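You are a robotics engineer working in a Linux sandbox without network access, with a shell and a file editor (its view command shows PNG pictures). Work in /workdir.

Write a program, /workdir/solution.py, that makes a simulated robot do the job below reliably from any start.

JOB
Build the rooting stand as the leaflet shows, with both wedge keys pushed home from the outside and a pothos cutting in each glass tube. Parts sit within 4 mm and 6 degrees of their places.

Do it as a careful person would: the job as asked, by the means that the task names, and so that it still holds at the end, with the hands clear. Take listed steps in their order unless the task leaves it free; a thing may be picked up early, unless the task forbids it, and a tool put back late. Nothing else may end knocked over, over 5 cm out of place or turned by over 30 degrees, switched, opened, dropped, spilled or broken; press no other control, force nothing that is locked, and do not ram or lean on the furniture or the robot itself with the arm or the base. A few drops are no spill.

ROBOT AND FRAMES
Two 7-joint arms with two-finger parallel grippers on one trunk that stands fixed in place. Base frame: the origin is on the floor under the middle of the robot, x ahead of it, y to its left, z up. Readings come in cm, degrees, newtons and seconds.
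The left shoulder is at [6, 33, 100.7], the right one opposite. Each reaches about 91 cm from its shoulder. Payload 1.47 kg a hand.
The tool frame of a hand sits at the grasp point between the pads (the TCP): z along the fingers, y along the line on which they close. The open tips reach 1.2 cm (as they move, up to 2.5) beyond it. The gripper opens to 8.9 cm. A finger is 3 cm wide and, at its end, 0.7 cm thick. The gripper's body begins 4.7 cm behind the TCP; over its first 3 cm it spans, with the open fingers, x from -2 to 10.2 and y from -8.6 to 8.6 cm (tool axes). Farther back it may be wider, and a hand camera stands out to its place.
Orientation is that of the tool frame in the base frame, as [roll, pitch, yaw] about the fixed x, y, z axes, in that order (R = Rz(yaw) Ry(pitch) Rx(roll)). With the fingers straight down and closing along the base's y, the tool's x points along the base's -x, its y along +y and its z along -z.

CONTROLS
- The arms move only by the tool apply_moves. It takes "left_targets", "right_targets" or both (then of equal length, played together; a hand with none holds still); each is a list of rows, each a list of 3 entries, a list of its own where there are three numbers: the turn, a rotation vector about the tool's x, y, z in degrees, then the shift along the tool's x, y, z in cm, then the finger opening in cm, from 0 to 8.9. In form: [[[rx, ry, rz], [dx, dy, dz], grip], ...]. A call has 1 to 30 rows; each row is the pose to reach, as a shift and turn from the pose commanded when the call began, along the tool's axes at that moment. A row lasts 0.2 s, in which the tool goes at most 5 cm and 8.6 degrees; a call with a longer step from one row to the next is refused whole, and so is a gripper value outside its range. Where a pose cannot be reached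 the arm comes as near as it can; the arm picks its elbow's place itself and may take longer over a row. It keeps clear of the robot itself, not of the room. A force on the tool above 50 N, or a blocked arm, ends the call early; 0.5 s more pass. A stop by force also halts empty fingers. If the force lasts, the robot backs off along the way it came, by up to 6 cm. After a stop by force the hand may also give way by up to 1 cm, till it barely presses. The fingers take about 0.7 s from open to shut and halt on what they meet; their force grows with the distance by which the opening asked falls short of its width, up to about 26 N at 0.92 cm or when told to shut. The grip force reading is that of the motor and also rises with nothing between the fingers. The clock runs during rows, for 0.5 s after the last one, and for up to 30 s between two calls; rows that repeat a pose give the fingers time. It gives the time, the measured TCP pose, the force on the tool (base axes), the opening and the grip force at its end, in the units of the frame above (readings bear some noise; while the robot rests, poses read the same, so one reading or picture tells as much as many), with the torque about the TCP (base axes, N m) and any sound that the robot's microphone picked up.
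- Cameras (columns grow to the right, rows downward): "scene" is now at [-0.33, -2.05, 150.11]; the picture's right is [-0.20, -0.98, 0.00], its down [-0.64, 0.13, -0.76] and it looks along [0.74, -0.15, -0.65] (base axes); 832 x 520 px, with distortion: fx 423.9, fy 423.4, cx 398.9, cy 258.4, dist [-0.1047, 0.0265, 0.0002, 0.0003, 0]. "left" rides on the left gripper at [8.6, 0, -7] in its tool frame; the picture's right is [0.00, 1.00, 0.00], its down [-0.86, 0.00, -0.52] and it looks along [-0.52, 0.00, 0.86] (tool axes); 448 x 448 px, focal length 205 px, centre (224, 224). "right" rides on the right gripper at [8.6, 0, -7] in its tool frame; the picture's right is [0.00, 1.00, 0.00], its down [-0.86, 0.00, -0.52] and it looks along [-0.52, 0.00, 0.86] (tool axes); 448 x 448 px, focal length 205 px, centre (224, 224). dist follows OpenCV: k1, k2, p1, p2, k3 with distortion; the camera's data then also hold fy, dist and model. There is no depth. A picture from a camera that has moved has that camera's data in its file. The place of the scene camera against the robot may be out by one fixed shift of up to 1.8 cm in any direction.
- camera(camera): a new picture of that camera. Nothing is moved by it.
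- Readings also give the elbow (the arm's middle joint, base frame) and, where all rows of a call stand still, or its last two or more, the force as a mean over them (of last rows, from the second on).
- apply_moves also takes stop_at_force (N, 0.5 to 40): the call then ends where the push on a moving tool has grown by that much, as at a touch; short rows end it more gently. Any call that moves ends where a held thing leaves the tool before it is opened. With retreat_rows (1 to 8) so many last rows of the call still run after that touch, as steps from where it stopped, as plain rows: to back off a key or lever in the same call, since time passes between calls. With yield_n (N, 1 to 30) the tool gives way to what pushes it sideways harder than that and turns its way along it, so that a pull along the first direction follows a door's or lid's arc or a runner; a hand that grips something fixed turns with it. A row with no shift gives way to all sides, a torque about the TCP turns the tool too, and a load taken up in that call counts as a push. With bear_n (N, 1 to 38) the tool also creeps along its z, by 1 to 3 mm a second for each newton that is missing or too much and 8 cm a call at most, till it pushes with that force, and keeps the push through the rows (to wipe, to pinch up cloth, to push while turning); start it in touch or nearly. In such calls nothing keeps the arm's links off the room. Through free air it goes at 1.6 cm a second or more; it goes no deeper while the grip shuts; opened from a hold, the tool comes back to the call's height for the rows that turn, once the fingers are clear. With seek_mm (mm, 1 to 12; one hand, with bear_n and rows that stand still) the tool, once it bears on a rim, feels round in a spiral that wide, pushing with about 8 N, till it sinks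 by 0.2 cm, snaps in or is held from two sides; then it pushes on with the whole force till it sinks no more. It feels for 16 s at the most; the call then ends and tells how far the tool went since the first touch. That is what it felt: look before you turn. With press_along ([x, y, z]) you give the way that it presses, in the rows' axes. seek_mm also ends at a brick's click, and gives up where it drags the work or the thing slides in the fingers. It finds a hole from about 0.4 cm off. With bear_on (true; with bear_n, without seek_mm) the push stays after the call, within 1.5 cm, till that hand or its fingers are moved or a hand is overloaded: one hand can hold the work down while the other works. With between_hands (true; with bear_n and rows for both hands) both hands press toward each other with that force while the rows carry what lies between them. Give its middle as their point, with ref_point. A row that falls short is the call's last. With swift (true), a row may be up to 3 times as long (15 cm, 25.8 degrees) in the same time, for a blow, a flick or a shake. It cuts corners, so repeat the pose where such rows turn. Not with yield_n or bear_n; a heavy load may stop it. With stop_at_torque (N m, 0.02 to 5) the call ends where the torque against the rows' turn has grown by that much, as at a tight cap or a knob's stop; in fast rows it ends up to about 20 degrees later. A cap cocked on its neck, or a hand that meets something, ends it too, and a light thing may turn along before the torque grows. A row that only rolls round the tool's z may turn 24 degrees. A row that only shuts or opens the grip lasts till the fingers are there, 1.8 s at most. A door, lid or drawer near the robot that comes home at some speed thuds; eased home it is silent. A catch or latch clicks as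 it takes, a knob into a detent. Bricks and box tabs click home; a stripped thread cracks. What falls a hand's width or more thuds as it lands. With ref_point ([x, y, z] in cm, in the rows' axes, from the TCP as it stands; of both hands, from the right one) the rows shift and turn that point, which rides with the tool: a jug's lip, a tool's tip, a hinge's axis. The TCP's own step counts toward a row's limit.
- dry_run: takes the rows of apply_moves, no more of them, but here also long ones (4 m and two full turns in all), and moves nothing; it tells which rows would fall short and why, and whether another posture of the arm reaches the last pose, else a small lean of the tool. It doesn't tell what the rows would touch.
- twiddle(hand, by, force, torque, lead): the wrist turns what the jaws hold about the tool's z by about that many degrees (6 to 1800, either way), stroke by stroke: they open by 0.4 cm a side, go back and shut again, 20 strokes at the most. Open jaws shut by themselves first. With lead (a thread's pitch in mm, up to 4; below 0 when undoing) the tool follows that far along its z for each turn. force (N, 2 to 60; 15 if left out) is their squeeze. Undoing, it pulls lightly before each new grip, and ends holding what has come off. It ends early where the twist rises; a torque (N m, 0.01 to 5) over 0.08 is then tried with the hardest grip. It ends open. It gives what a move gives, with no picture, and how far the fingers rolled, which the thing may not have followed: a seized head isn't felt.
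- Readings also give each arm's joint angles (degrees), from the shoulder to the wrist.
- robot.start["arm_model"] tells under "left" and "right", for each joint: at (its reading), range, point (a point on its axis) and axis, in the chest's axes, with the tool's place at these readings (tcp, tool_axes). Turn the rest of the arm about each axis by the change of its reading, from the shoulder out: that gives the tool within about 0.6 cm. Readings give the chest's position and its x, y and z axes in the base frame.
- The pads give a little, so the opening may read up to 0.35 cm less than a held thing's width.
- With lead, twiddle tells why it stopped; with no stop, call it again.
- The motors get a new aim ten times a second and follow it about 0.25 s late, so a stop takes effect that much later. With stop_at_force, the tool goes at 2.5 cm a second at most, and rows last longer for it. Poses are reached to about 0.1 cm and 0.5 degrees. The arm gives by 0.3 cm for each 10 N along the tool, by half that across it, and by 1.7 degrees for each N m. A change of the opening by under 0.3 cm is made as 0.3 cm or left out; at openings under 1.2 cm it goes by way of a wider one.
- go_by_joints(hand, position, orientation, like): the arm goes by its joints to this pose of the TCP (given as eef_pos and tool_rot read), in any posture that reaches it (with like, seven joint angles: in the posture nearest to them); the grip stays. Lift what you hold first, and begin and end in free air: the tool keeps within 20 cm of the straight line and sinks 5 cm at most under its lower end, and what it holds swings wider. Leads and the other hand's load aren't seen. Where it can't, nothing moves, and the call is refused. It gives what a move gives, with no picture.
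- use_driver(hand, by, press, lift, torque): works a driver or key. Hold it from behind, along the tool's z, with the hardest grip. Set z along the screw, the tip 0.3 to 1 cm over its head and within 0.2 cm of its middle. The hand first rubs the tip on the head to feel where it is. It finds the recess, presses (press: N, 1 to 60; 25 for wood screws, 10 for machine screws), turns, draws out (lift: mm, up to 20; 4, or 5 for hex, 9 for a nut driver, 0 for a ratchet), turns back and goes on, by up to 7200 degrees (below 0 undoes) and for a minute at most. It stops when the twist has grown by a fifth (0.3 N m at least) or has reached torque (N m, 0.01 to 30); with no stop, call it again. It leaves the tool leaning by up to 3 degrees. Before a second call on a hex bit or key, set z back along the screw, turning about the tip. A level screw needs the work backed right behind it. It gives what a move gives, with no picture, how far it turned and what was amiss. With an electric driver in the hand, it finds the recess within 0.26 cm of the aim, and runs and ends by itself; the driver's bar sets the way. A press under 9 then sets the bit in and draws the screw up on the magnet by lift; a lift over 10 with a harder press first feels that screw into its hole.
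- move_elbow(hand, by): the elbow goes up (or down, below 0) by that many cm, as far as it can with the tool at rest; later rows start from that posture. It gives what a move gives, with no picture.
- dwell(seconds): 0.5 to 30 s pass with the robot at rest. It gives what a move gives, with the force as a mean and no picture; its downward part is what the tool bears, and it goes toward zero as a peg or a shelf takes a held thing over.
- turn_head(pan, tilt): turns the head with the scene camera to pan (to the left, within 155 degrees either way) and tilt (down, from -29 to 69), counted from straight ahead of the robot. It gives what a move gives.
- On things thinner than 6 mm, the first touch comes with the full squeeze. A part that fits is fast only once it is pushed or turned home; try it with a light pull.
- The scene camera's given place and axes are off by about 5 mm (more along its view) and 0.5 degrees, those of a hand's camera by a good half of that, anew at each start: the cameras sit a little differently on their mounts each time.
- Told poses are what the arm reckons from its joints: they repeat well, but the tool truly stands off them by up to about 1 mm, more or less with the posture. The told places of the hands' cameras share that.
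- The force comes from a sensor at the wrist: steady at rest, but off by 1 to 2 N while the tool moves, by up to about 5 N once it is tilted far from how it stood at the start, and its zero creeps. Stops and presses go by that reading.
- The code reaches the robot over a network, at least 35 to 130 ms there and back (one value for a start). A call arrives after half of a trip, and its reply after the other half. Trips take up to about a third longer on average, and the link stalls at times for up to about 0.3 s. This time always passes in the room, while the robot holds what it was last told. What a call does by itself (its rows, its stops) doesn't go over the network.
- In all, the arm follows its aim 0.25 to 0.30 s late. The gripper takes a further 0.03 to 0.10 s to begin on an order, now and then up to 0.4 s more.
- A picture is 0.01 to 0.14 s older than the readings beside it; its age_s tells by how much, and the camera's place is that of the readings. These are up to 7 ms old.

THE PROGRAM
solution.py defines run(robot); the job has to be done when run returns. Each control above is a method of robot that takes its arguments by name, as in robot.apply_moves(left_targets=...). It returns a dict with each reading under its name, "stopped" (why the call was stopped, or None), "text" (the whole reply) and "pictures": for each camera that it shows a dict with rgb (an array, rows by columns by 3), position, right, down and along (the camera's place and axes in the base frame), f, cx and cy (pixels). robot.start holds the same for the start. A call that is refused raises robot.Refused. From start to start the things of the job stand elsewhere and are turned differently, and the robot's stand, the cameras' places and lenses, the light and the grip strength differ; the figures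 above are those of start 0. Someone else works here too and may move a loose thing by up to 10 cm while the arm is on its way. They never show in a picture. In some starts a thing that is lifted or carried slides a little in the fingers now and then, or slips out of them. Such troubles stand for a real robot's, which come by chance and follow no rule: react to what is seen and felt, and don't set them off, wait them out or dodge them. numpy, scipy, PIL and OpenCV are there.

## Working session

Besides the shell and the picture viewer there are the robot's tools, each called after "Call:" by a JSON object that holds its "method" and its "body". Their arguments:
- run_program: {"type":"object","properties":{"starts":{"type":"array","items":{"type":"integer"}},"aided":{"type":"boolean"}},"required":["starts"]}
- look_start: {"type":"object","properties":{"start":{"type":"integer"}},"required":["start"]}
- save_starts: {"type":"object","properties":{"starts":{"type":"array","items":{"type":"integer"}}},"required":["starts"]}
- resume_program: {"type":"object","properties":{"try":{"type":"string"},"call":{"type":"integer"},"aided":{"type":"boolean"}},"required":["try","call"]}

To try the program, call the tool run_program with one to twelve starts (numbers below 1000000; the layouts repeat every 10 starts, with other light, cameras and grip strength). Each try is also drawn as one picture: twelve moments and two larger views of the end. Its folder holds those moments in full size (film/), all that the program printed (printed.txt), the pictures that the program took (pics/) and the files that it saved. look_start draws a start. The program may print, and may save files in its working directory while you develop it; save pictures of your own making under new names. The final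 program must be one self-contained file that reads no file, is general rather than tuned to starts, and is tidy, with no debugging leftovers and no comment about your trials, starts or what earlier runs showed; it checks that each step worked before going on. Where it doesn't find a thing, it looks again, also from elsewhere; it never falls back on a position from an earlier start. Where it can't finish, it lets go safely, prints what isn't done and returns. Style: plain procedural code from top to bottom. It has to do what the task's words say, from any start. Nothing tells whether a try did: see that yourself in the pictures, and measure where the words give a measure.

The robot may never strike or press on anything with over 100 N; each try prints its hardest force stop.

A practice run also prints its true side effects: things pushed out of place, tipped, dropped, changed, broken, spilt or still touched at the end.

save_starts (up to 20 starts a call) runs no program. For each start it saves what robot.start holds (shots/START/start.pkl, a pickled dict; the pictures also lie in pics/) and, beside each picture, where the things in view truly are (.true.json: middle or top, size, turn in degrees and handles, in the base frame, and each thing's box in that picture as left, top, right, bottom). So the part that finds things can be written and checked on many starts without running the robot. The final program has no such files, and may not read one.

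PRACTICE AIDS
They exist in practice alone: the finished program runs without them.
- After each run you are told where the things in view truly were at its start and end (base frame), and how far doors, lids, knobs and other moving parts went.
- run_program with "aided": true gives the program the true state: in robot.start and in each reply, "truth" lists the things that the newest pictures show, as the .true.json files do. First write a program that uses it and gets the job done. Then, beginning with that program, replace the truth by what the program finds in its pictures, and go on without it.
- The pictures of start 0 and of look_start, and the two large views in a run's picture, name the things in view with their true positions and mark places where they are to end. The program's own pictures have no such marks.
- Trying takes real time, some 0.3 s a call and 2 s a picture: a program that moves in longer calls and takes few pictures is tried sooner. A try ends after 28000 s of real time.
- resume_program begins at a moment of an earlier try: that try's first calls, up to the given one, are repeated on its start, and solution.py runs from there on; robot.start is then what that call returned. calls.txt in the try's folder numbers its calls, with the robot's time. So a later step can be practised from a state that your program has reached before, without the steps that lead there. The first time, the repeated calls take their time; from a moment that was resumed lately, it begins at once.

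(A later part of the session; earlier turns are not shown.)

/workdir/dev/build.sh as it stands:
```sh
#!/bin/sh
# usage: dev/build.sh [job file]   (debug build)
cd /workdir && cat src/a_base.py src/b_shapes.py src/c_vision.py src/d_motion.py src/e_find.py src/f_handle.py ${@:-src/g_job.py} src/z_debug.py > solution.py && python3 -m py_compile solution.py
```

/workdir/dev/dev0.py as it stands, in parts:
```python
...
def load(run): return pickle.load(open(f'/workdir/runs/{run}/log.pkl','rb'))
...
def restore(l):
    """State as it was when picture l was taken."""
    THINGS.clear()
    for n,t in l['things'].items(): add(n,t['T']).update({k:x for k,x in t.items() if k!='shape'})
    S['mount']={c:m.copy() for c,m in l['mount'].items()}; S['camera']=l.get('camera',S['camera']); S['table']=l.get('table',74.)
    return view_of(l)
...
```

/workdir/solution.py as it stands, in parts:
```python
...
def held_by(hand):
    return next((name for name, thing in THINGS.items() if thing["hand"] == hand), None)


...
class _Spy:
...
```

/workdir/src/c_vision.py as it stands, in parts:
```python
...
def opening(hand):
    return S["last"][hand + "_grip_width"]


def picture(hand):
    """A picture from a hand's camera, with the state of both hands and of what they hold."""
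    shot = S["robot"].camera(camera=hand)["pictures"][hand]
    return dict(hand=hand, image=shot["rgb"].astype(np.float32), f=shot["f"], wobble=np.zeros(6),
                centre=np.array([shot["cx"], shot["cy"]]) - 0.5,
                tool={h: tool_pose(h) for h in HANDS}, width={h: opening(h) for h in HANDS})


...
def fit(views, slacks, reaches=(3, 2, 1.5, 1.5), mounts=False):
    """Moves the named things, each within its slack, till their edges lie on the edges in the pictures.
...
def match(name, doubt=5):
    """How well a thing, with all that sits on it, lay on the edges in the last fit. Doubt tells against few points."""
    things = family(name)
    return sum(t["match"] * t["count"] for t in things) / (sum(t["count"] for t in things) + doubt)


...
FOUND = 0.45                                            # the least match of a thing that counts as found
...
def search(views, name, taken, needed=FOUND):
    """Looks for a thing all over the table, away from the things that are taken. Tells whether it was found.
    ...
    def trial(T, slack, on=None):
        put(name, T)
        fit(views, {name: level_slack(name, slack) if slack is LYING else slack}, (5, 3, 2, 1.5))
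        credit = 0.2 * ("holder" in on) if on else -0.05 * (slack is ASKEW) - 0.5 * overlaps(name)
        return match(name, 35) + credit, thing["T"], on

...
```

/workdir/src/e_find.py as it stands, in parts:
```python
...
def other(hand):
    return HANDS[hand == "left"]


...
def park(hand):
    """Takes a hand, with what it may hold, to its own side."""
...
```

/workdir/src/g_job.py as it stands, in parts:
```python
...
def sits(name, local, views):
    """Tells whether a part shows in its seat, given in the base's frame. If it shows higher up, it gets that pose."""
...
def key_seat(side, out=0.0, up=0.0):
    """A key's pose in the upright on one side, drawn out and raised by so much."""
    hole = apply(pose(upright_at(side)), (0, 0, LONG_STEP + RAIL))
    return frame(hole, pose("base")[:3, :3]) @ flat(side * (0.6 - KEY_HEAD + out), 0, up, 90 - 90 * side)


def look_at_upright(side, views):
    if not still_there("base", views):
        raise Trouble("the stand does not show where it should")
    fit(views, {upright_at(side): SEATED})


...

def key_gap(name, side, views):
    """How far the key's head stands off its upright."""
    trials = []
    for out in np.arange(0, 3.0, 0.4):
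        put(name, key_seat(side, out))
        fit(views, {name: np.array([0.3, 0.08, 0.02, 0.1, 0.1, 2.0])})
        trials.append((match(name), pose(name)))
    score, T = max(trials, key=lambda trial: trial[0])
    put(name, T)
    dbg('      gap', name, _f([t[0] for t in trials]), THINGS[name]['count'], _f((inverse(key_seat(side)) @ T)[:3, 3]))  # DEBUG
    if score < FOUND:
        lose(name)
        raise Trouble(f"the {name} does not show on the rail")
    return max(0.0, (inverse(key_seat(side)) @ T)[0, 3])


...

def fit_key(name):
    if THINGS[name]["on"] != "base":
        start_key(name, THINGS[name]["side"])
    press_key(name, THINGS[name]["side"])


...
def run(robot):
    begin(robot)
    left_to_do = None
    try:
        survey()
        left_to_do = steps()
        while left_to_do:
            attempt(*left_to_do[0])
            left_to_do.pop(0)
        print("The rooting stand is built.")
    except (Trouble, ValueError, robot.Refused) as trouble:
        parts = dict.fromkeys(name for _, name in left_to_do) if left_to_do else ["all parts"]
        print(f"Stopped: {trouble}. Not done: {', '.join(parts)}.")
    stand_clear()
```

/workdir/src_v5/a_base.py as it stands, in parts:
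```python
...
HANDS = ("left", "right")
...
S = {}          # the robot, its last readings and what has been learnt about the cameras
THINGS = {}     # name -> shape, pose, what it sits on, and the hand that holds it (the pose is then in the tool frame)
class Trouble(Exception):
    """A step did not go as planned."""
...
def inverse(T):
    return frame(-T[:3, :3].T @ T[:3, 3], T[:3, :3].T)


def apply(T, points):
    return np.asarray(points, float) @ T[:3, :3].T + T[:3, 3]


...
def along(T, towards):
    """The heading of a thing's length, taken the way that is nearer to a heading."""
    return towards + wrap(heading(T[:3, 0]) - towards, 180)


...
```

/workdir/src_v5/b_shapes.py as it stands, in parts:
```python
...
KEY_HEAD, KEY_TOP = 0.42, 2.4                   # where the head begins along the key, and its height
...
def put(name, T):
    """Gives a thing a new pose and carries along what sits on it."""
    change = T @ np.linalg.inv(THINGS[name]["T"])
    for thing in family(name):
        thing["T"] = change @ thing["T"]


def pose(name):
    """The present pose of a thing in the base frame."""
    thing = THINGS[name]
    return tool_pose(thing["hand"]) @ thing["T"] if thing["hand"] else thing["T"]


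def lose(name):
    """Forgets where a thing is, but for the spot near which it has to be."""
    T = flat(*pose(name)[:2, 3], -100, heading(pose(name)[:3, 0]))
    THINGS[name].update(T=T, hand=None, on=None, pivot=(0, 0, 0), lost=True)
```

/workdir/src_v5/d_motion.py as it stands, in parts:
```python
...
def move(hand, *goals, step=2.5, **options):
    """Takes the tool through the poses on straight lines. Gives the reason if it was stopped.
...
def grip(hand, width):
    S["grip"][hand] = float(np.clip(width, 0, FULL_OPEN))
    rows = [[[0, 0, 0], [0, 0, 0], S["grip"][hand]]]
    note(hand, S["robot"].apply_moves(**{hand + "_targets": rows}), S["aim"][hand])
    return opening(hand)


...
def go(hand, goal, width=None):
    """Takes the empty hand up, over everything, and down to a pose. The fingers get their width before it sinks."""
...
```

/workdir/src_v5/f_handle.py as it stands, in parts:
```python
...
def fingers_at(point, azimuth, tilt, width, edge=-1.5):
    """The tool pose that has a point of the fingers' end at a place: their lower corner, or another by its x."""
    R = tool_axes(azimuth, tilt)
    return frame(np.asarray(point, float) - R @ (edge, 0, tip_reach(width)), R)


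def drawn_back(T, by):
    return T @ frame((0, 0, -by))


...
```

```bash
cd /workdir && cat > dev/t11.py <<'EOF'
exec(open('/workdir/dev/dev0.py').read()); exec(open('/workdir/src/g_job.py').read())
out=[]
def dbg(*a):
    if 'sits' in a[0]: out.append(a[2])
def _f(a,n=2): return np.round(a,n)
L=load('029_start366')
for k,name in ((3,'tube 1'),(5,'tube 2'),(7,'tube 3'),(9,'tube 4'),(15,'cutting 1'),(len(L)-10,'tube 2'),(len(L)-6,'cutting 1'),(len(L)-4,'cutting 3')):
    out.clear()
    for j in (0,1):
        v=restore(L[k+j]); r=sits(name,THINGS[name]['seat'],[v]); out.append((r,THINGS[name]['count']))
    print(name,L[k]['cam'],out)
# null scores in the let-go views: the seat next to the filled one
for run in ('025_start205','026_start218','028_start366','026_start212'):
    L=load(run)
    for k,l in enumerate(L[1:],1):
        for n in ('tube 1','tube 2','tube 3'):
            if k>10 and l['things'][n]['on']=='base' and L[k-1]['things'][n]['on']!='base':
                out.clear(); v=restore(l); sits(n,THINGS[n]['seat'],[v]); m='tube %d'%(int(n[-1])+1); sits(m,THINGS[m]['seat'],[v]); print(run,n,out)
EOF
python3 dev/t11.py
```

```text
tube 1 left [array([0.51, 0.32, 0.25, 0.22]), (True, 84), array([0.58, 0.41, 0.19, 0.24]), (True, 79)]
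tube 2 left [array([0.5 , 0.27, 0.26, 0.28]), (True, 80), array([0.62, 0.33, 0.18, 0.25]), (True, 78)]
tube 3 left [array([0.29, 0.2 , 0.13, 0.19]), (False, 80), array([0.26, 0.29, 0.16, 0.18]), (False, 78)]
tube 4 left [array([0.27, 0.17, 0.21, 0.18]), (False, 81), array([0.39, 0.34, 0.16, 0.24]), (False, 79)]
cutting 1 left [array([0.19, 0.26, 0.19, 0.14]), (False, 69), array([0.3 , 0.17, 0.17, 0.19]), (False, 70)]
tube 2 left [array([0.27, 0.39, 0.27, 0.23]), (False, 67), array([0.31, 0.31, 0.42, 0.24]), (False, 40)]
cutting 1 left [array([0.69, 0.47, 0.42, 0.27]), (True, 64), array([0.58, 0.33, 0.29, 0.19]), (True, 69)]
cutting 3 left [array([0.63, 0.41, 0.38, 0.2 ]), (True, 68), array([0.63, 0.53, 0.48, 0.27]), (True, 68)]
025_start205 tube 1 [array([0.72, 0.44, 0.31, 0.26]), array([0.44, 0.3 , 0.23, 0.15])]
025_start205 tube 2 [array([0.7 , 0.29, 0.26, 0.26]), array([0.37, 0.25, 0.22, 0.16])]
025_start205 tube 3 [array([0.74, 0.39, 0.2 , 0.19]), array([0.41, 0.28, 0.25, 0.19])]
026_start218 tube 1 [array([0.74, 0.34, 0.28, 0.18]), array([0.36, 0.27, 0.18, 0.12])]
026_start218 tube 2 [array([0.61, 0.33, 0.32, 0.2 ]), array([0.32, 0.3 , 0.24, 0.13])]
026_start218 tube 3 [array([0.61, 0.35, 0.27, 0.18]), array([0.22, 0.24, 0.2 , 0.23])]
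028_start366 tube 1 [array([0.68, 0.39, 0.26, 0.24]), array([0.31, 0.35, 0.22, 0.13])]
028_start366 tube 2 [array([0.71, 0.28, 0.28, 0.15]), array([0.34, 0.26, 0.24, 0.23])]
028_start366 tube 3 [array([0.7 , 0.34, 0.22, 0.2 ]), array([0.25, 0.32, 0.33, 0.34])]
026_start212 tube 1 [array([0.79, 0.37, 0.28, 0.25]), array([0.37, 0.3 , 0.28, 0.23])]
026_start212 tube 2 [array([0.72, 0.55, 0.24, 0.21]), array([0.35, 0.27, 0.24, 0.24])]
026_start212 tube 3 [array([0.74, 0.36, 0.32, 0.19]), array([0.32, 0.35, 0.32, 0.23])]
```

```bash
cd /workdir && cp src_v5/e_find.py src/e_find.py && cp src_v5/g_job.py src/g_job.py && python3 - <<'EOF'
s=open('src/g_job.py').read()
a=s.index('def key_gap('); b=s.index('def fit_key(')
new='''def key_gap(name, side):
    """How far the key's head stands off its upright."""
    return max(0.0, (inverse(key_seat(side)) @ pose(name))[0, 3])


def key_shows(name, side, views):
    """Tells whether a key shows clearly on the rail, and if so gives it the pose that it has there."""
    look_at_upright(side, views)
    before, trials = pose(name), []
    for out in np.arange(0, 3.0, 0.4):
        put(name, key_seat(side, out))
        fit(views, {name: np.array([0.3, 0.08, 0.02, 0.1, 0.1, 2.0])})
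        trials.append((match(name), pose(name)))
    score, T = max(trials, key=lambda trial: trial[0])
    put(name, T if score > FOUND else before)
    dbg('      gap', name, _f([t[0] for t in trials]), THINGS[name]['count'], _f((inverse(key_seat(side)) @ T)[:3, 3]))  # DEBUG
    return score > FOUND


def press_key(name, side):
    """Pinches the key's head and the upright together, which drives the wedge home without pushing the stand.

    The width that the fingers then hold tells whether the key is there and home; a picture, whether it has stayed so.
    """
    hand, home = HANDS[side < 0], 1.2 + 2 - KEY_HEAD

    def pinch():
        point = apply(key_seat(side), (2 - home / 2, 0.75 * side, 0.9))
        return fingers_at(point, along(pose("base"), -90) + 90, 15, home)

    park(other(hand))
    go(hand, drawn_back(pinch(), 5), 6.0)
    if key_shows(name, side, [picture(hand)]) and key_gap(name, side) < 0.12:
        return
    grip(hand, home + 2 * key_gap(name, side) + 0.8)
    move(hand, pinch(), stop_at_force=4)
    grip(hand, home + key_gap(name, side) + 0.3)
    felt = abs(grip(hand, 0) - home) < 0.3
    grip(hand, opening(hand) + 0.9)
    move(hand, drawn_back(S["aim"][hand], 5))
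    if felt:
        put(name, key_seat(side))
    if not key_shows(name, side, [picture(hand)]) and not felt:
        lose(name)
        raise Trouble(f"the {name} is not on the rail")
    if not felt or key_gap(name, side) > 0.3:
        raise Trouble(f"the {name} is not home")


'''
open('src/g_job.py','w').write(s[:a]+new+s[b:])
EOF
diff src_v5/c_vision.py src/c_vision.py; python3 - <<'EOF'
import glob,re,numpy as np
w=[];g=[]
for f in glob.glob('/workdir/runs/02[1256]*/dbg.txt'):
    L=open(f).read().split('\n')
    for i,l in enumerate(L):
        m=re.search(r'grip . 0 -> ([\d.]+)',l)
        if m and 2.3<float(m[1])<4.2 and any('gap key' in x for x in L[i-5:i]): w.append(float(m[1]))
print(len(w),np.percentile(w,[0,5,50,95,100]))
EOF
```

```text
436a437
>     Less is asked of one in its holder: glass and stems show faintly, and an empty hole looks nothing like them.
443c444,445
<         return match(name, 35) - 0.05 * (slack is ASKEW) - 0.5 * (not on and overlaps(name)), thing["T"], on
---
>         credit = 0.2 * ("holder" in on) if on else -0.05 * (slack is ASKEW) - 0.5 * overlaps(name)
>         return match(name, 35) + credit, thing["T"], on
79 [2.75 2.75 2.76 2.8  2.81]
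```

```bash
cd /workdir && grep -H "LOOKED FOR" runs/0{19,20,21,22,23,24,25,26,28}*/dbg.txt | sed -E 's#runs/##; s#/dbg.txt:   LOOKED FOR##; s/\[\(/ /; s/\), \(/ | /g; s/None, //g' | awk -F'|' '{split($2,a,",");split($4,b,","); print $1 "|" a[1] b[1]}' | sort -k2,2 -k1,1 | cut -c1-110
```

```text
024_start136 base False  0.91, [70.3, 1.5, 74.0] | 0.57 0.49
023_start128 block False  0.9, [73.5, 32.2, 74.0] | 0.9 0.3
019_start84 cutting holder False [0.74, 0.57, 0.52, 0.49, 0.45, 0.43, 0.31] [63.18 -29.51 73.94]|
019_start84 cutting holder False [0.75, 0.55, 0.54, 0.47, 0.42, 0.37, 0.32] [62.38 -29.50 73.94]|
020_start93 cutting 1 False  0.66, [65.7, -19.9, 76.8] | 0.65 0.61
023_start120 cutting 2 False  0.6, [56.9, -23.6, 76.1] | 0.6 0.6
023_start121 cutting 3 False  0.48, [67.2, -13.6, 75.5] | 0.47 0.46
023_start124 cutting 2 False  0.74, [55.1, -4.2, 75.6] | 0.74 0.74
024_start130 cutting 4 False  0.56, 'cutting holder', [77.8, -31.7, 81.4] | 0.33 0.31
024_start136 cutting 4 False  0.68, 'cutting holder', [76.2, -25.4, 81.4] | 0.4 0.39
020_start93 key 2 False  0.7, [56.4, 5.9, 74.0] | 0.69 0.46
023_start128 key 1 False  0.81, [58.7, 12.6, 76.0] | 0.76 0.46
023_start128 key 2 False  0.65, [68.5, 22.6, 74.0] | 0.65 0.46
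024_start130 key 1 False  0.76, [70.3, 20.6, 86.9] | 0.76 0.75
024_start133 key 2 False  0.77, [59.3, -8.2, 74.6] | 0.77 0.69
024_start135 key 2 False  0.75, [70.2, 19.8, 86.8] | 0.75 0.52
024_start139 key 1 False  0.71, [59.1, 22.9, 74.0] | 0.43 0.33
024_start139 key 1 False  0.75, [59.1, 22.9, 74.0] | 0.74 0.73
025_start204 key 1 False  0.78, [57.4, 26.3, 74.0] | 0.51 0.35
025_start208 key 1 False  0.73, [69.0, 21.5, 74.0] | 0.72 0.55
025_start209 key 1 False  0.64, [59.5, 23.1, 74.6] | 0.63 0.63
028_start366 key 2 False  0.64, [55.2, 24.8, 74.0] | 0.45 0.44
022_start113 long rail False  0.92, [54.3, 6.9, 74.0] | 0.92 0.58
023_start120 long rail False  0.93, [77.0, 2.1, 74.0] | 0.41 0.37
023_start122 long rail False  0.88, [61.4, 16.7, 74.0] | 0.88 0.49
023_start124 long rail False  0.78, [71.7, -0.8, 76.8] | 0.59 0.46
023_start127 long rail False  0.78, [57.3, 8.5, 75.3] | 0.78 0.61
023_start128 long rail False  0.77, [58.2, 2.9, 75.3] | 0.75 0.75
023_start128 long rail False  0.79, [61.9, 3.2, 74.9] | 0.79 0.78
024_start135 long rail False  0.9, [61.5, 5.7, 74.0] | 0.73 0.52
024_start139 long rail False  0.86, [51.3, 0.5, 74.0] | 0.86 0.45
026_start213 long rail False  0.89, [54.3, 7.8, 74.0] | 0.72 0.51
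028_start366 long rail False  0.83, [51.1, 8.9, 74.1] | 0.7 0.49
020_start93 tube 3 False  0.56, 'tube holder', [63.4, -16.5, 74.7] | 0.3 0.3
023_start122 tube 1 False  0.73, 'tube holder', [55.9, -18.5, 74.7] | 0.32 0.32
023_start128 tube 3 False  0.62, [62.9, -10.4, 74.0] | 0.61 0.6
025_start207 tube 3 False  0.6, 'tube holder', [69.4, -18.1, 74.6] | 0.32 0.29
026_start213 tube 1 False  0.61, 'tube holder', [52.6, -16.9, 74.6] | 0.33 0.3
026_start217 tube 2 False  0.57, 'tube holder', [64.1, -17.9, 74.7] | 0.36 0.31
020_start90 upright 2 False  0.67, [73.4, 24.4, 77.2] | 0.67 0.66
020_start92 upright 1 True  0.3, [69.2, 2.2, 74.6] | 0.28 0.28
020_start92 upright 1 True  0.32, [68.6, 2.0, 77.8] | 0.29 0.28
020_start92 upright 1 True  0.33, [68.7, 3.2, 78.0] | 0.33 0.28
020_start92 upright 1 True  0.34, [67.7, 3.0, 74.6] | 0.31 0.28
020_start92 upright 1 True  0.34, [67.9, -1.4, 74.6] | 0.32 0.3
020_start92 upright 1 True  0.38, [71.2, 9.3, 74.6] | 0.38 0.33
020_start93 upright 2 False  0.61, [68.3, 31.9, 76.2] | 0.43 0.4
023_start121 upright 2 False  0.72, [68.8, 24.0, 74.6] | 0.51 0.49
023_start124 upright 2 False  0.78, [72.9, 25.9, 74.5] | 0.78 0.78
023_start127 upright 1 True  0.34, [70.0, -0.3, 74.6] | 0.32 0.32
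023_start127 upright 1 True  0.35, [68.3, 1.9, 74.6] | 0.34 0.33
023_start127 upright 1 True  0.35, [69.1, 3.0, 78.1] | 0.34 0.33
023_start127 upright 1 True  0.37, [68.6, 2.0, 74.6] | 0.35 0.32
023_start127 upright 1 True  0.44, [68.0, 1.3, 74.6] | 0.4 0.34
023_start127 upright 1 True  0.45, [68.4, 1.3, 74.6] | 0.45 0.36
024_start130 upright 2 False  0.73, 'block', [71.4, 32.2, 74.2] | 0.4 0.32
024_start136 upright 1 False  0.74, [72.3, 7.5, 76.4] | 0.48 0.3
021_start103 wide rail False  0.83, [59.7, 1.3, 74.0] | 0.57 0.4
023_start120 wide rail False  0.89, [56.6, 4.7, 74.0] | 0.62 0.38
023_start121 wide rail False  0.87, [55.3, 8.9, 74.0] | 0.65 0.48
023_start122 wide rail False  0.87, [55.6, 7.7, 74.0] | 0.45 0.41
024_start135 wide rail False  0.88, [62.2, 5.2, 74.0] | 0.45 0.36
024_start136 wide rail False  0.84, [61.8, 7.3, 74.0] | 0.59 0.46
```

```bash
cd /workdir && python3 - <<'EOF'
s=open('src/g_job.py').read()
old='''        parts = dict.fromkeys(name for _, name in left_to_do) if left_to_do else ["all parts"]
        print(f"Stopped: {trouble}. Not done: {', '.join(parts)}.")
'''
new='''        parts = [name for k, (_, name) in enumerate(left_to_do) if k == 0 or THINGS[name]["on"] != "base"]
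        print(f"Stopped: {trouble}. Not done: {', '.join(dict.fromkeys(parts)) or 'all parts'}.")
'''
assert old in s
s=s.replace(old,new).replace("    left_to_do = None\n","    left_to_do = []\n")
open('src/g_job.py','w').write(s)
EOF
dev/build.sh && cat >> solution.py <<'EOF'

_key_shows = key_shows
def key_shows(name, side, views):
    before = pose(name); _key_shows(name, side, views); put(name, before); return False
EOF
```

```text
(no output)
```

Call:
{"method": "run_program", "body": {"starts": [231,236], "aided": true}}

```text
start 231: the program ran to its end; ended at 663 s after 398 calls; force stops 0; side effects: none; picture: runs/030_start231/film.png
truly, at the start (base frame, cm): stand base middle [69.9, 2.5, 75.2], turned -93.0 degrees; stepped upright middle [72.9, 36.0, 81.7], turned -86.0 degrees; wedge key middle [65.8, 21.3, 75.2], turned -114.0 degrees; stepped upright middle [73.3, 30.4, 81.7], turned -86.0 degrees; wedge key middle [63.0, 28.8, 75.2], turned 106.0 degrees; wide rail middle [55.1, 8.9, 74.7], turned -86.0 degrees; long rail middle [79.2, 6.4, 74.7], turned -90.0 degrees; glass tube middle [62.2, -18.9, 81.3], turned -85.0 degrees; pothos cutting middle [59.4, -27.4, 82.4], turned -24.0 degrees; glass tube middle [67.6, -18.5, 81.3], turned -85.0 degrees; pothos cutting middle [64.8, -27.8, 82.4], turned 16.0 degrees; glass tube middle [73.0, -18.0, 81.3], turned -85.0 degrees; pothos cutting middle [70.2, -28.1, 82.4], turned -9.0 degrees; glass tube middle [78.4, -17.6, 81.3], turned -85.0 degrees; pothos cutting middle [75.6, -28.5, 82.4], turned 6.0 degrees; brown box right front ear middle [54.9, -61.3, 74.1], turned to -0.0 degrees (shut 90.0, open 0.0)
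truly, at the end (base frame, cm): stand base middle [69.9, 2.5, 75.2], turned -93.0 degrees; stepped upright middle [70.4, 13.7, 82.3], turned -93.0 degrees; wedge key middle [69.3, -9.0, 88.1], turned -93.0 degrees; stepped upright middle [69.4, -8.8, 82.3], turned -93.0 degrees; wedge key middle [70.4, 13.9, 88.1], turned 87.0 degrees; wide rail middle [69.9, 2.5, 80.5], turned -93.0 degrees; long rail middle [69.9, 2.5, 86.2], turned -93.0 degrees; glass tube middle [70.2, 9.7, 81.5], turned -93.0 degrees; pothos cutting middle [70.2, 9.8, 89.3], turned -24.0 degrees; glass tube middle [70.0, 4.9, 81.5], turned -92.0 degrees; pothos cutting middle [70.0, 4.9, 89.3], turned 16.0 degrees; glass tube middle [69.8, 0.1, 81.5], turned -93.0 degrees; pothos cutting middle [69.8, 0.2, 89.3], turned -8.0 degrees; glass tube middle [69.5, -4.7, 81.5], turned -93.0 degrees; pothos cutting middle [69.5, -4.7, 89.3], turned 8.0 degrees; cutting holder middle [67.5, -28.0, 77.7], turned -94.0 degrees
truly, parts that move: brown box right front ear turns from 90 (shut) to 0 (open) degrees: -0 at the start, -0 to -0 on the way, -0 at the end
The rooting stand is built.

start 236: the program ran to its end; ended at 684 s after 401 calls; force stops 0; side effects: none; picture: runs/030_start236/film.png
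truly, at the start (base frame, cm): stand base middle [71.2, 7.3, 75.2], turned -87.0 degrees; stepped upright middle [71.6, 32.0, 81.7], turned -86.0 degrees; wedge key middle [54.5, 24.6, 75.2], turned -95.0 degrees; stepped upright middle [71.9, 26.4, 81.7], turned -86.0 degrees; wedge key middle [63.0, 36.0, 75.2], turned 55.0 degrees; wide rail middle [57.6, 3.1, 74.7], turned -96.0 degrees; long rail middle [81.8, 4.3, 74.7], turned -91.0 degrees; glass tube middle [57.0, -16.0, 81.3], turned -93.0 degrees; pothos cutting middle [61.3, -31.4, 82.4], turned 2.0 degrees; glass tube middle [62.3, -16.3, 81.3], turned -93.0 degrees; pothos cutting middle [66.3, -29.4, 82.4], turned 42.0 degrees; glass tube middle [67.7, -16.6, 81.3], turned -93.0 degrees; pothos cutting middle [71.3, -27.3, 82.4], turned 17.0 degrees; glass tube middle [73.1, -16.9, 81.3], turned -93.0 degrees; pothos cutting middle [76.3, -25.3, 82.4], turned 32.0 degrees; cutting holder middle [68.8, -28.3, 77.7], turned -68.0 degrees
truly, at the end (base frame, cm): stand base middle [71.2, 7.3, 75.2], turned -87.0 degrees; stepped upright middle [70.7, 18.5, 82.3], turned -87.0 degrees; wedge key middle [71.8, -4.1, 88.1], turned -87.0 degrees; stepped upright middle [71.8, -3.9, 82.3], turned -87.0 degrees; wedge key middle [70.6, 18.7, 88.1], turned 93.0 degrees; wide rail middle [71.2, 7.3, 80.5], turned -87.0 degrees; long rail middle [71.2, 7.3, 86.2], turned -87.0 degrees; glass tube middle [70.9, 14.5, 81.5], turned -87.0 degrees; pothos cutting middle [70.9, 14.6, 89.3], turned -18.0 degrees; glass tube middle [71.1, 9.6, 81.5], turned -87.0 degrees; pothos cutting middle [71.0, 9.7, 89.3], turned 23.0 degrees; glass tube middle [71.3, 4.9, 81.5], turned -87.0 degrees; pothos cutting middle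 [71.3, 5.0, 89.3], turned -3.0 degrees; glass tube middle [71.6, 0.1, 81.5], turned -88.0 degrees; pothos cutting middle [71.6, 0.1, 89.3], turned 13.0 degrees; cutting holder middle [68.8, -28.3, 77.7], turned -68.0 degrees
The rooting stand is built.
```

```bash
cd /workdir && cat > dev/v2.py <<'EOF'

# forced drops, for practising the recovery: DROPS = {name: after how many rows while it is held}
DROPS = {}
def _rng():
    if 'rng' not in globals(): globals()['rng'] = np.random.default_rng(int(1e3 * abs(np.sum(S['robot'].start['pictures']['left']['rgb'][::7, ::7]))) % 2**31)
    return rng
def _apply_moves(self, **kw):
    key = [k for k in kw if k.endswith('_targets')][0]; rows = kw[key]; name = held_by(key[:-8])
    def call(**kw):
        self.n += 1; self.reply = self._r.apply_moves(**kw); return self.reply
    if name not in DROPS or len(rows) < 2 or S.get('doing') in SKIP: return call(**kw)
    k = DROPS[name]; DROPS[name] -= len(rows)
    if DROPS[name] >= 0: return call(**kw)
    del DROPS[name]; w = THINGS[name]['way']['width']
    dbg('FORCED DROP', name, k, len(rows), _f(pose(name)[:3, 3]), _f(rows[k][1]))
    call(**dict(kw, **{key: [r if i < k else [r[0], r[1], w + 0.5] for i, r in enumerate(rows[:k + 2])]}))
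    return dict(call(**{key: [[[0, 0, 0], [0, 0, 0], rows[0][2]]]}), stopped='the held thing left the tool')
_Spy.apply_moves = _apply_moves
_attempt = attempt
def attempt(step, name):
    S['doing'] = step.__name__; _attempt(step, name)
_steps = steps
def steps():
    for kind, n, low, high in KINDS:
        DROPS[f'{kind} {_rng().integers(n) + 1}' if n else kind] = int(_rng().integers(low, high))
    dbg('PLANNED', DROPS)
    return _steps()
KINDS = [('tube', 4, 3, 20), ('cutting', 4, 3, 22)]
SKIP = ['bring_near']
EOF
dev/build.sh && cat dev/v2.py >> solution.py
```

```text
(no output)
```

Call:
{"method": "run_program", "body": {"starts": [240,241,242,243,244,245], "aided": true}}

```text
start 240: the program ran to its end; ended at 780 s after 460 calls; force stops 0; side effects: none; picture: runs/031_start240/film.png
truly, at the start (base frame, cm): stand base middle [70.0, 6.4, 75.2], turned -91.0 degrees; stepped upright middle [71.5, 32.1, 81.7], turned -85.0 degrees; wedge key middle [60.5, 22.4, 75.2], turned -118.0 degrees; stepped upright middle [72.0, 26.5, 81.7], turned -85.0 degrees; wedge key middle [56.8, 34.0, 75.2], turned 88.0 degrees; wide rail middle [56.8, 4.7, 74.7], turned -92.0 degrees; long rail middle [79.6, 1.4, 74.7], turned -92.0 degrees; glass tube middle [53.9, -14.6, 81.3], turned -95.0 degrees; pothos cutting middle [61.7, -31.2, 82.4], turned -22.0 degrees; glass tube middle [59.3, -15.1, 81.3], turned -95.0 degrees; pothos cutting middle [67.1, -31.3, 82.4], turned 18.0 degrees; glass tube middle [64.7, -15.6, 81.3], turned -95.0 degrees; pothos cutting middle [72.5, -31.5, 82.4], turned -7.0 degrees; glass tube middle [70.1, -16.1, 81.3], turned -95.0 degrees; pothos cutting middle [77.9, -31.7, 82.4], turned 8.0 degrees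; brown box right front ear middle [54.9, -61.3, 74.1], turned to -0.0 degrees (shut 90.0, open 0.0)
truly, at the end (base frame, cm): stand base middle [70.0, 6.4, 75.2], turned -91.0 degrees; stepped upright middle [70.2, 17.6, 82.3], turned -91.0 degrees; wedge key middle [69.8, -5.1, 88.1], turned -91.0 degrees; stepped upright middle [69.8, -4.8, 82.3], turned -91.0 degrees; wedge key middle [70.2, 17.8, 88.1], turned 89.0 degrees; wide rail middle [70.0, 6.3, 80.5], turned -91.0 degrees; long rail middle [70.0, 6.3, 86.2], turned -91.0 degrees; glass tube middle [70.1, 13.6, 81.5], turned -90.0 degrees; pothos cutting middle [70.1, 13.6, 89.3], turned -21.0 degrees; glass tube middle [70.1, 8.7, 81.5], turned -136.0 degrees; pothos cutting middle [70.1, 8.8, 89.3], turned 18.0 degrees; glass tube middle [70.0, 3.9, 81.5], turned -91.0 degrees; pothos cutting middle [70.0, 3.9, 89.3], turned -13.0 degrees; glass tube middle [69.8, -0.8, 81.6], turned -88.0 degrees; pothos cutting middle [69.9, -0.9, 89.3], turned 9.0 degrees; cutting holder middle [69.8, -31.4, 77.7], turned -92.0 degrees
truly, parts that move: brown box right front ear turns from 90 (shut) to 0 (open) degrees: -0 at the start, -0 to -0 on the way, -0 at the end
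Try 1: the tube 2 slipped out of the fingers
Try 1: the cutting 3 slipped out of the fingers
The rooting stand is built.

start 241: the program ran to its end; ended at 764 s after 482 calls; force stops 0; side effects: none; picture: runs/031_start241/film.png
truly, at the start (base frame, cm): stand base middle [69.9, 2.5, 75.2], turned -93.0 degrees; stepped upright middle [72.9, 36.0, 81.7], turned -86.0 degrees; wedge key middle [65.8, 21.3, 75.2], turned -114.0 degrees; stepped upright middle [73.3, 30.4, 81.7], turned -86.0 degrees; wedge key middle [63.0, 28.8, 75.2], turned 106.0 degrees; wide rail middle [55.1, 8.9, 74.7], turned -86.0 degrees; long rail middle [79.2, 6.4, 74.7], turned -90.0 degrees; glass tube middle [62.2, -18.9, 81.3], turned -85.0 degrees; pothos cutting middle [59.4, -27.4, 82.4], turned -24.0 degrees; glass tube middle [67.6, -18.5, 81.3], turned -85.0 degrees; pothos cutting middle [64.8, -27.8, 82.4], turned 16.0 degrees; glass tube middle [73.0, -18.0, 81.3], turned -85.0 degrees; pothos cutting middle [70.2, -28.1, 82.4], turned -9.0 degrees; glass tube middle [78.4, -17.6, 81.3], turned -85.0 degrees; pothos cutting middle [75.6, -28.5, 82.4], turned 6.0 degrees; brown box right front ear middle [54.9, -61.3, 74.1], turned to -0.0 degrees (shut 90.0, open 0.0)
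truly, at the end (base frame, cm): stand base middle [69.9, 2.5, 75.2], turned -93.0 degrees; stepped upright middle [70.4, 13.6, 82.3], turned -92.0 degrees; wedge key middle [69.4, -9.0, 88.1], turned -93.0 degrees; stepped upright middle [69.4, -8.8, 82.3], turned -93.0 degrees; wedge key middle [70.4, 13.9, 88.1], turned 88.0 degrees; wide rail middle [69.9, 2.4, 80.6], turned -92.0 degrees; long rail middle [69.9, 2.4, 86.2], turned -92.0 degrees; glass tube middle [70.2, 9.6, 81.5], turned -89.0 degrees; pothos cutting middle [70.1, 9.7, 89.3], turned -60.0 degrees; glass tube middle [70.0, 4.8, 81.5], turned -95.0 degrees; pothos cutting middle [70.0, 4.9, 89.3], turned 17.0 degrees; glass tube middle [69.8, 0.0, 81.5], turned -92.0 degrees; pothos cutting middle [69.8, 0.1, 89.3], turned -9.0 degrees; glass tube middle [69.6, -4.7, 81.5], turned -92.0 degrees; pothos cutting middle [69.6, -4.8, 89.3], turned 8.0 degrees; cutting holder middle [67.5, -28.0, 77.7], turned -94.0 degrees
truly, parts that move: brown box right front ear turns from 90 (shut) to 0 (open) degrees: -0 at the start, -0 to -0 on the way, -0 at the end
Try 1: the long rail slid in the fingers and was put back
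Try 1: the tube 2 slipped out of the fingers
Try 1: the cutting 1 slipped out of the fingers
The rooting stand is built.

start 242: the program ran to its end; ended at 760 s after 448 calls; force stops 0; side effects: none; picture: runs/031_start242/film.png
truly, at the start (base frame, cm): stand base middle [70.3, 4.9, 75.2], turned -99.0 degrees; stepped upright middle [71.3, 33.9, 81.7], turned -91.0 degrees; wedge key middle [56.8, 27.0, 75.2], turned -78.0 degrees; stepped upright middle [71.2, 28.3, 81.7], turned -91.0 degrees; wedge key middle [64.6, 35.8, 75.2], turned 91.0 degrees; wide rail middle [55.0, 8.4, 74.7], turned -90.0 degrees; long rail middle [81.0, 4.0, 74.7], turned -90.0 degrees; glass tube middle [55.8, -18.5, 81.3], turned -77.0 degrees; pothos cutting middle [58.7, -26.3, 82.4], turned -27.0 degrees; glass tube middle [61.1, -17.3, 81.3], turned -77.0 degrees; pothos cutting middle [64.0, -27.0, 82.4], turned 13.0 degrees; glass tube middle [66.3, -16.0, 81.3], turned -77.0 degrees; pothos cutting middle [69.4, -27.7, 82.4], turned -12.0 degrees; glass tube middle [71.6, -14.7, 81.3], turned -77.0 degrees; pothos cutting middle [74.7, -28.4, 82.4], turned 3.0 degrees; cutting holder middle [66.7, -27.3, 77.7], turned -97.0 degrees
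truly, at the end (base frame, cm): stand base middle [70.3, 4.9, 75.2], turned -99.0 degrees; stepped upright middle [72.0, 16.0, 82.3], turned -99.0 degrees; wedge key middle [68.5, -6.4, 88.1], turned -99.0 degrees; stepped upright middle [68.6, -6.2, 82.3], turned -99.0 degrees; wedge key middle [72.0, 16.2, 88.1], turned 81.0 degrees; wide rail middle [70.3, 4.9, 80.5], turned -99.0 degrees; long rail middle [70.3, 4.9, 86.2], turned -99.0 degrees; glass tube middle [71.4, 12.0, 81.5], turned -99.0 degrees; pothos cutting middle [71.4, 12.1, 89.3], turned -28.0 degrees; glass tube middle [70.7, 7.2, 81.5], turned -127.0 degrees; pothos cutting middle [70.6, 7.3, 89.3], turned 52.0 degrees; glass tube middle [70.0, 2.5, 81.5], turned -98.0 degrees; pothos cutting middle [69.9, 2.6, 89.3], turned -15.0 degrees; glass tube middle [69.2, -2.1, 81.5], turned -98.0 degrees; pothos cutting middle [69.2, -2.1, 89.3], turned 2.0 degrees; cutting holder middle [66.7, -27.3, 77.7], turned -97.0 degrees
Try 1: the tube 2 slipped out of the fingers
Try 1: the cutting 2 slipped out of the fingers
The rooting stand is built.

start 243: the program ran to its end; ended at 713 s after 450 calls; force stops 0; side effects: none; picture: runs/031_start243/film.png
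truly, at the start (base frame, cm): stand base middle [69.8, 4.5, 75.2], turned -93.0 degrees; stepped upright middle [70.3, 34.7, 81.7], turned -70.0 degrees; wedge key middle [59.3, 23.7, 75.2], turned -83.0 degrees; stepped upright middle [72.2, 29.4, 81.7], turned -70.0 degrees; wedge key middle [62.2, 36.2, 75.2], turned 118.0 degrees; wide rail middle [55.2, 6.1, 74.7], turned -100.0 degrees; long rail middle [81.3, 5.7, 74.7], turned -88.0 degrees; glass tube middle [52.6, -16.8, 81.3], turned -89.0 degrees; pothos cutting middle [60.2, -30.1, 82.4], turned -24.0 degrees; glass tube middle [58.0, -16.7, 81.3], turned -89.0 degrees; pothos cutting middle [65.6, -30.4, 82.4], turned 16.0 degrees; glass tube middle [63.4, -16.6, 81.3], turned -89.0 degrees; pothos cutting middle [71.0, -30.8, 82.4], turned -9.0 degrees; glass tube middle [68.8, -16.5, 81.3], turned -89.0 degrees; pothos cutting middle [76.4, -31.2, 82.4], turned 6.0 degrees; brown box right front ear middle [54.9, -61.3, 74.1], turned to -0.0 degrees (shut 90.0, open 0.0)
truly, at the end (base frame, cm): stand base middle [69.8, 4.5, 75.2], turned -93.0 degrees; stepped upright middle [70.4, 15.7, 82.3], turned -93.0 degrees; wedge key middle [69.2, -6.9, 88.1], turned -93.0 degrees; stepped upright middle [69.1, -6.7, 82.3], turned -93.0 degrees; wedge key middle [70.5, 15.9, 88.1], turned 87.0 degrees; wide rail middle [69.8, 4.5, 80.5], turned -93.0 degrees; long rail middle [69.8, 4.6, 86.2], turned -93.0 degrees; glass tube middle [70.2, 11.7, 81.5], turned -93.0 degrees; pothos cutting middle [70.2, 11.8, 89.3], turned -24.0 degrees; glass tube middle [70.0, 7.0, 81.5], turned -93.0 degrees; pothos cutting middle [69.9, 6.9, 89.3], turned 16.0 degrees; glass tube middle [69.7, 2.1, 81.5],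 turned -93.0 degrees; pothos cutting middle [69.7, 2.1, 89.3], turned -9.0 degrees; glass tube middle [69.4, -2.6, 81.5], turned -48.0 degrees; pothos cutting middle [69.4, -2.6, 89.3], turned 8.0 degrees; cutting holder middle [68.3, -30.6, 77.7], turned -94.0 degrees
truly, parts that move: brown box right front ear turns from 90 (shut) to 0 (open) degrees: -0 at the start, -0 to -0 on the way, -0 at the end
Try 1: the tube 4 slipped out of the fingers
Try 1: the cutting 4 slipped out of the fingers
The rooting stand is built.

start 244: the program ran to its end; ended at 669 s after 398 calls; force stops 0; side effects: none; picture: runs/031_start244/film.png
truly, at the start (base frame, cm): stand base middle [70.2, 3.8, 75.2], turned -99.0 degrees; stepped upright middle [72.1, 34.4, 81.7], turned -95.0 degrees; wedge key middle [57.1, 27.6, 75.2], turned -118.0 degrees; stepped upright middle [71.5, 28.8, 81.7], turned -95.0 degrees; wedge key middle [53.0, 25.8, 75.2], turned 95.0 degrees; wide rail middle [58.1, 6.6, 74.7], turned -86.0 degrees; long rail middle [81.9, -2.3, 74.7], turned -90.0 degrees; glass tube middle [56.8, -19.3, 81.3], turned -84.0 degrees; pothos cutting middle [53.4, -29.5, 82.4], turned -19.0 degrees; glass tube middle [62.2, -18.7, 81.3], turned -84.0 degrees; pothos cutting middle [58.8, -29.5, 82.4], turned 21.0 degrees; glass tube middle [67.6, -18.2, 81.3], turned -84.0 degrees; pothos cutting middle [64.2, -29.4, 82.4], turned -4.0 degrees; glass tube middle [72.9, -17.6, 81.3], turned -84.0 degrees; pothos cutting middle [69.6, -29.3, 82.4], turned 11.0 degrees; cutting holder middle [61.5, -29.4, 77.7], turned -89.0 degrees
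truly, at the end (base frame, cm): stand base middle [70.2, 3.8, 75.2], turned -99.0 degrees; stepped upright middle [71.9, 14.9, 82.3], turned -99.0 degrees; wedge key middle [68.4, -7.5, 88.1], turned -99.0 degrees; stepped upright middle [68.5, -7.3, 82.3], turned -99.0 degrees; wedge key middle [71.9, 15.1, 88.1], turned 81.0 degrees; wide rail middle [70.2, 3.8, 80.5], turned -99.0 degrees; long rail middle [70.2, 3.8, 86.2], turned -99.0 degrees; glass tube middle [71.3, 11.0, 81.5], turned -98.0 degrees; pothos cutting middle [58.6, -24.5, 75.6], turned 74.0 degrees; glass tube middle [70.6, 6.2, 81.5], turned -99.0 degrees; pothos cutting middle [58.8, -29.5, 82.4], turned 21.0 degrees; glass tube middle [69.9, 1.4, 81.5], turned -99.0 degrees; pothos cutting middle [64.2, -29.4, 82.4], turned -4.0 degrees; glass tube middle [69.1, -3.3, 81.5], turned -99.0 degrees; pothos cutting middle [69.6, -29.3, 82.4], turned 11.0 degrees; cutting holder middle [61.5, -29.4, 77.7], turned -89.0 degrees
Try 1: the tube 4 slipped out of the fingers
Try 1: the cutting 1 slipped out of the fingers
Try 2: the cutting 1 cannot be reached
Try 3: the cutting 1 cannot be reached
Try 4: the cutting 1 cannot be reached
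Try 5: the cutting 1 cannot be reached
Try 6: the cutting 1 cannot be reached
Stopped: the cutting 1 is not in its place. Not done: cutting 1, cutting 2, cutting 3, cutting 4.

start 245: the program ran to its end; ended at 769 s after 480 calls; force stops 0; side effects: none; picture: runs/031_start245/film.png
truly, at the start (base frame, cm): stand base middle [70.2, 5.9, 75.2], turned -89.0 degrees; stepped upright middle [69.1, 32.1, 81.7], turned -81.0 degrees; wedge key middle [56.2, 26.8, 75.2], turned -108.0 degrees; stepped upright middle [69.9, 26.6, 81.7], turned -81.0 degrees; wedge key middle [60.4, 23.6, 75.2], turned 87.0 degrees; wide rail middle [56.8, 5.7, 74.7], turned -93.0 degrees; long rail middle [81.2, 8.2, 74.7], turned -95.0 degrees; glass tube middle [56.1, -14.2, 81.3], turned -104.0 degrees; pothos cutting middle [64.1, -29.3, 82.4], turned -34.0 degrees; glass tube middle [61.3, -15.6, 81.3], turned -104.0 degrees; pothos cutting middle [69.3, -30.6, 82.4], turned 6.0 degrees; glass tube middle [66.5, -16.9, 81.3], turned -104.0 degrees; pothos cutting middle [74.6, -31.9, 82.4], turned -19.0 degrees; glass tube middle [71.8, -18.3, 81.3], turned -104.0 degrees; pothos cutting middle [79.8, -33.2, 82.4], turned -4.0 degrees; brown box right front ear middle [54.9, -61.3, 74.1], turned to -0.0 degrees (shut 90.0, open 0.0)
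truly, at the end (base frame, cm): stand base middle [70.2, 5.9, 75.2], turned -89.0 degrees; stepped upright middle [70.1, 17.1, 82.3], turned -90.0 degrees; wedge key middle [70.2, -5.6, 88.1], turned -89.0 degrees; stepped upright middle [70.2, -5.4, 82.3], turned -89.0 degrees; wedge key middle [70.0, 17.3, 88.1], turned 90.0 degrees; wide rail middle [70.1, 5.8, 80.5], turned -90.0 degrees; long rail middle [70.1, 5.8, 86.2], turned -90.0 degrees; glass tube middle [70.1, 13.0, 81.5], turned -90.0 degrees; pothos cutting middle [70.0, 13.1, 89.3], turned -21.0 degrees; glass tube middle [70.1, 8.2, 81.5], turned -115.0 degrees; pothos cutting middle [70.1, 8.3, 89.3], turned -79.0 degrees; glass tube middle [70.1, 3.4, 81.5], turned -90.0 degrees; pothos cutting middle [70.2, 3.5, 89.3], turned -6.0 degrees; glass tube middle [70.2, -1.4, 81.5], turned -89.0 degrees; pothos cutting middle [70.2, -1.4, 89.3], turned 11.0 degrees; cutting holder middle [72.0, -31.2, 77.7], turned -104.0 degrees
truly, parts that move: brown box right front ear turns from 90 (shut) to 0 (open) degrees: -0 at the start, -0 to -0 on the way, -0 at the end
Try 1: the tube 2 slipped out of the fingers
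Try 1: the cutting 2 slipped out of the fingers
The rooting stand is built.
```

```bash
cd /workdir && grep -E "FORCED|LOOKED" runs/031*/dbg.txt | sed -E 's#runs/031_start##; s#/dbg.txt:##; s/\), \(.*\]\)\]//' | cut -c1-130; n=$(grep -n "LOOKED FOR cutting" runs/031_start244/dbg.txt | head -1 | cut -d: -f1); head -$n runs/031_start244/dbg.txt | grep " pic " | tail -6
```

```text
240FORCED DROP tube 2 13 26 [59.30 -15.15 78.06] [-0.27 -23.62 -2.97]
240   LOOKED FOR tube 2 False [(0.62, None, [59.2, 8.5, 73.9] [59.16 8.51 73.94]
240FORCED DROP cutting 3 0 30 [72.52 -31.54 88.88] [-0.39 -1.84 -0.67]
240   LOOKED FOR cutting 3 False [(0.74, 'cutting holder', [72.4, -31.6, 81.4] [72.42 -31.61 81.37]
241   LOOKED FOR wide rail False [(0.87, None, [54.3, 2.9, 74.0] [54.30 2.93 74.02]
241FORCED DROP tube 2 4 27 [67.60 -18.48 78.06] [6.38 0.02 -5.36]
241   LOOKED FOR tube 2 False [(0.83, 'tube holder', [67.5, -18.4, 74.6] [67.49 -18.42 74.64]
241FORCED DROP cutting 1 3 30 [59.37 -27.36 88.91] [-0.31 -7.77 -0.45]
241   LOOKED FOR cutting 1 False [(0.63, None, [50.5, -13.3, 75.6] [50.49 -13.25 75.58]
242FORCED DROP tube 2 13 27 [61.06 -17.20 78.08] [3.20 -24.43 3.16]
242   LOOKED FOR tube 2 False [(0.65, None, [59.6, 7.8, 74.0] [59.62 7.80 74.02]
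242FORCED DROP cutting 2 7 30 [64.06 -26.95 87.95] [-0.86 -12.99 -3.48]
242   LOOKED FOR cutting 2 False [(0.63, None, [61.7, -10.5, 75.7] [61.72 -10.50 75.68]
243FORCED DROP tube 4 5 22 [68.75 -16.56 77.94] [6.92 -1.53 -7.32]
243   LOOKED FOR tube 4 False [(0.84, 'tube holder', [68.8, -16.3, 74.6] [68.81 -16.32 74.60]
243FORCED DROP cutting 4 0 28 [76.46 -30.98 87.81] [1.74 0.00 -0.99]
243   LOOKED FOR cutting 4 False [(0.72, 'cutting holder', [76.4, -31.2, 81.4] [76.39 -31.18 81.39]
244FORCED DROP tube 4 3 4 [72.89 -17.69 74.66] [2.58 0.04 -2.17]
244   LOOKED FOR tube 4 False [(0.79, 'tube holder', [73.0, -17.6, 74.7] [72.97 -17.64 74.71]
244FORCED DROP cutting 1 3 30 [54.07 -25.77 89.00] [0.75 -7.74 1.07]
244   LOOKED FOR cutting 1 False [(0.68, None, [57.8, -24.1, 75.8] [57.83 -24.12 75.85]
245FORCED DROP tube 2 6 26 [61.29 -15.60 78.12] [-2.55 -11.15 -3.07]
245   LOOKED FOR tube 2 False [(0.63, None, [60.2, -5.1, 74.0] [60.24 -5.11 74.04]
245FORCED DROP cutting 2 12 30 [68.83 -28.74 88.84] [-6.12 -22.84 -10.63]
245   LOOKED FOR cutting 2 False [(0.75, None, [56.7, 2.1, 75.5] [56.67 2.06 75.51]
#332  548.2 pic right 085
#334  551.9 pic right 086
#337  555.2 pic right 087
#346  567.2 pic right 088
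#348  569.5 pic right 089
#351  573.5 pic right 090
```

```bash
cd /workdir && ls && ls src dev && cat dev/final.sh && wc -l src/*
```

```text
__pycache__
dev
pics
runs
shots
solution.py
src
src_v1
src_v2
src_v3
src_v4
src_v5
start0
view
dev:
build.sh
dev0.py
dropdata.py
drops.py
events.py
explore_lib.py
fall.py
final.sh
final_027.py
g.sh
kin.py
lay.py
lost.py
margins.py
mock.py
mont.py
post.py
pst.py
r.py
rect.py
replay.py
roc.py
roc2.py
roc3.py
s.sh
see.py
slides.py
slots.py
surv.py
sway.py
t1.py
t10.py
t11.py
t2.py
t3.py
t4.py
t5.py
t6.py
t7.py
t8.py
t9.py
t_survey.py
tr.py
v.py
v2.py
z.py

src:
a_base.py
b_shapes.py
c_vision.py
d_motion.py
e_find.py
f_handle.py
g_job.py
z_debug.py
#!/bin/sh
# final build: no debug lines
cd /workdir && cat src/a_base.py src/b_shapes.py src/c_vision.py src/d_motion.py src/e_find.py src/f_handle.py src/g_job.py | grep -v '# DEBUG$' | python3 -c "
import sys,re
s=sys.stdin.read()
s=re.sub(r'\n+(# -{20,} )',r'\n\n\n\1',s); s=re.sub(r'\n{4,}','\n\n\n',s)
open('${1:-solution.py}','w').write(s)" && python3 -m py_compile ${1:-solution.py}
   90 src/a_base.py
  134 src/b_shapes.py
  461 src/c_vision.py
  180 src/d_motion.py
  173 src/e_find.py
  414 src/f_handle.py
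  290 src/g_job.py
   50 src/z_debug.py
 1792 total
```

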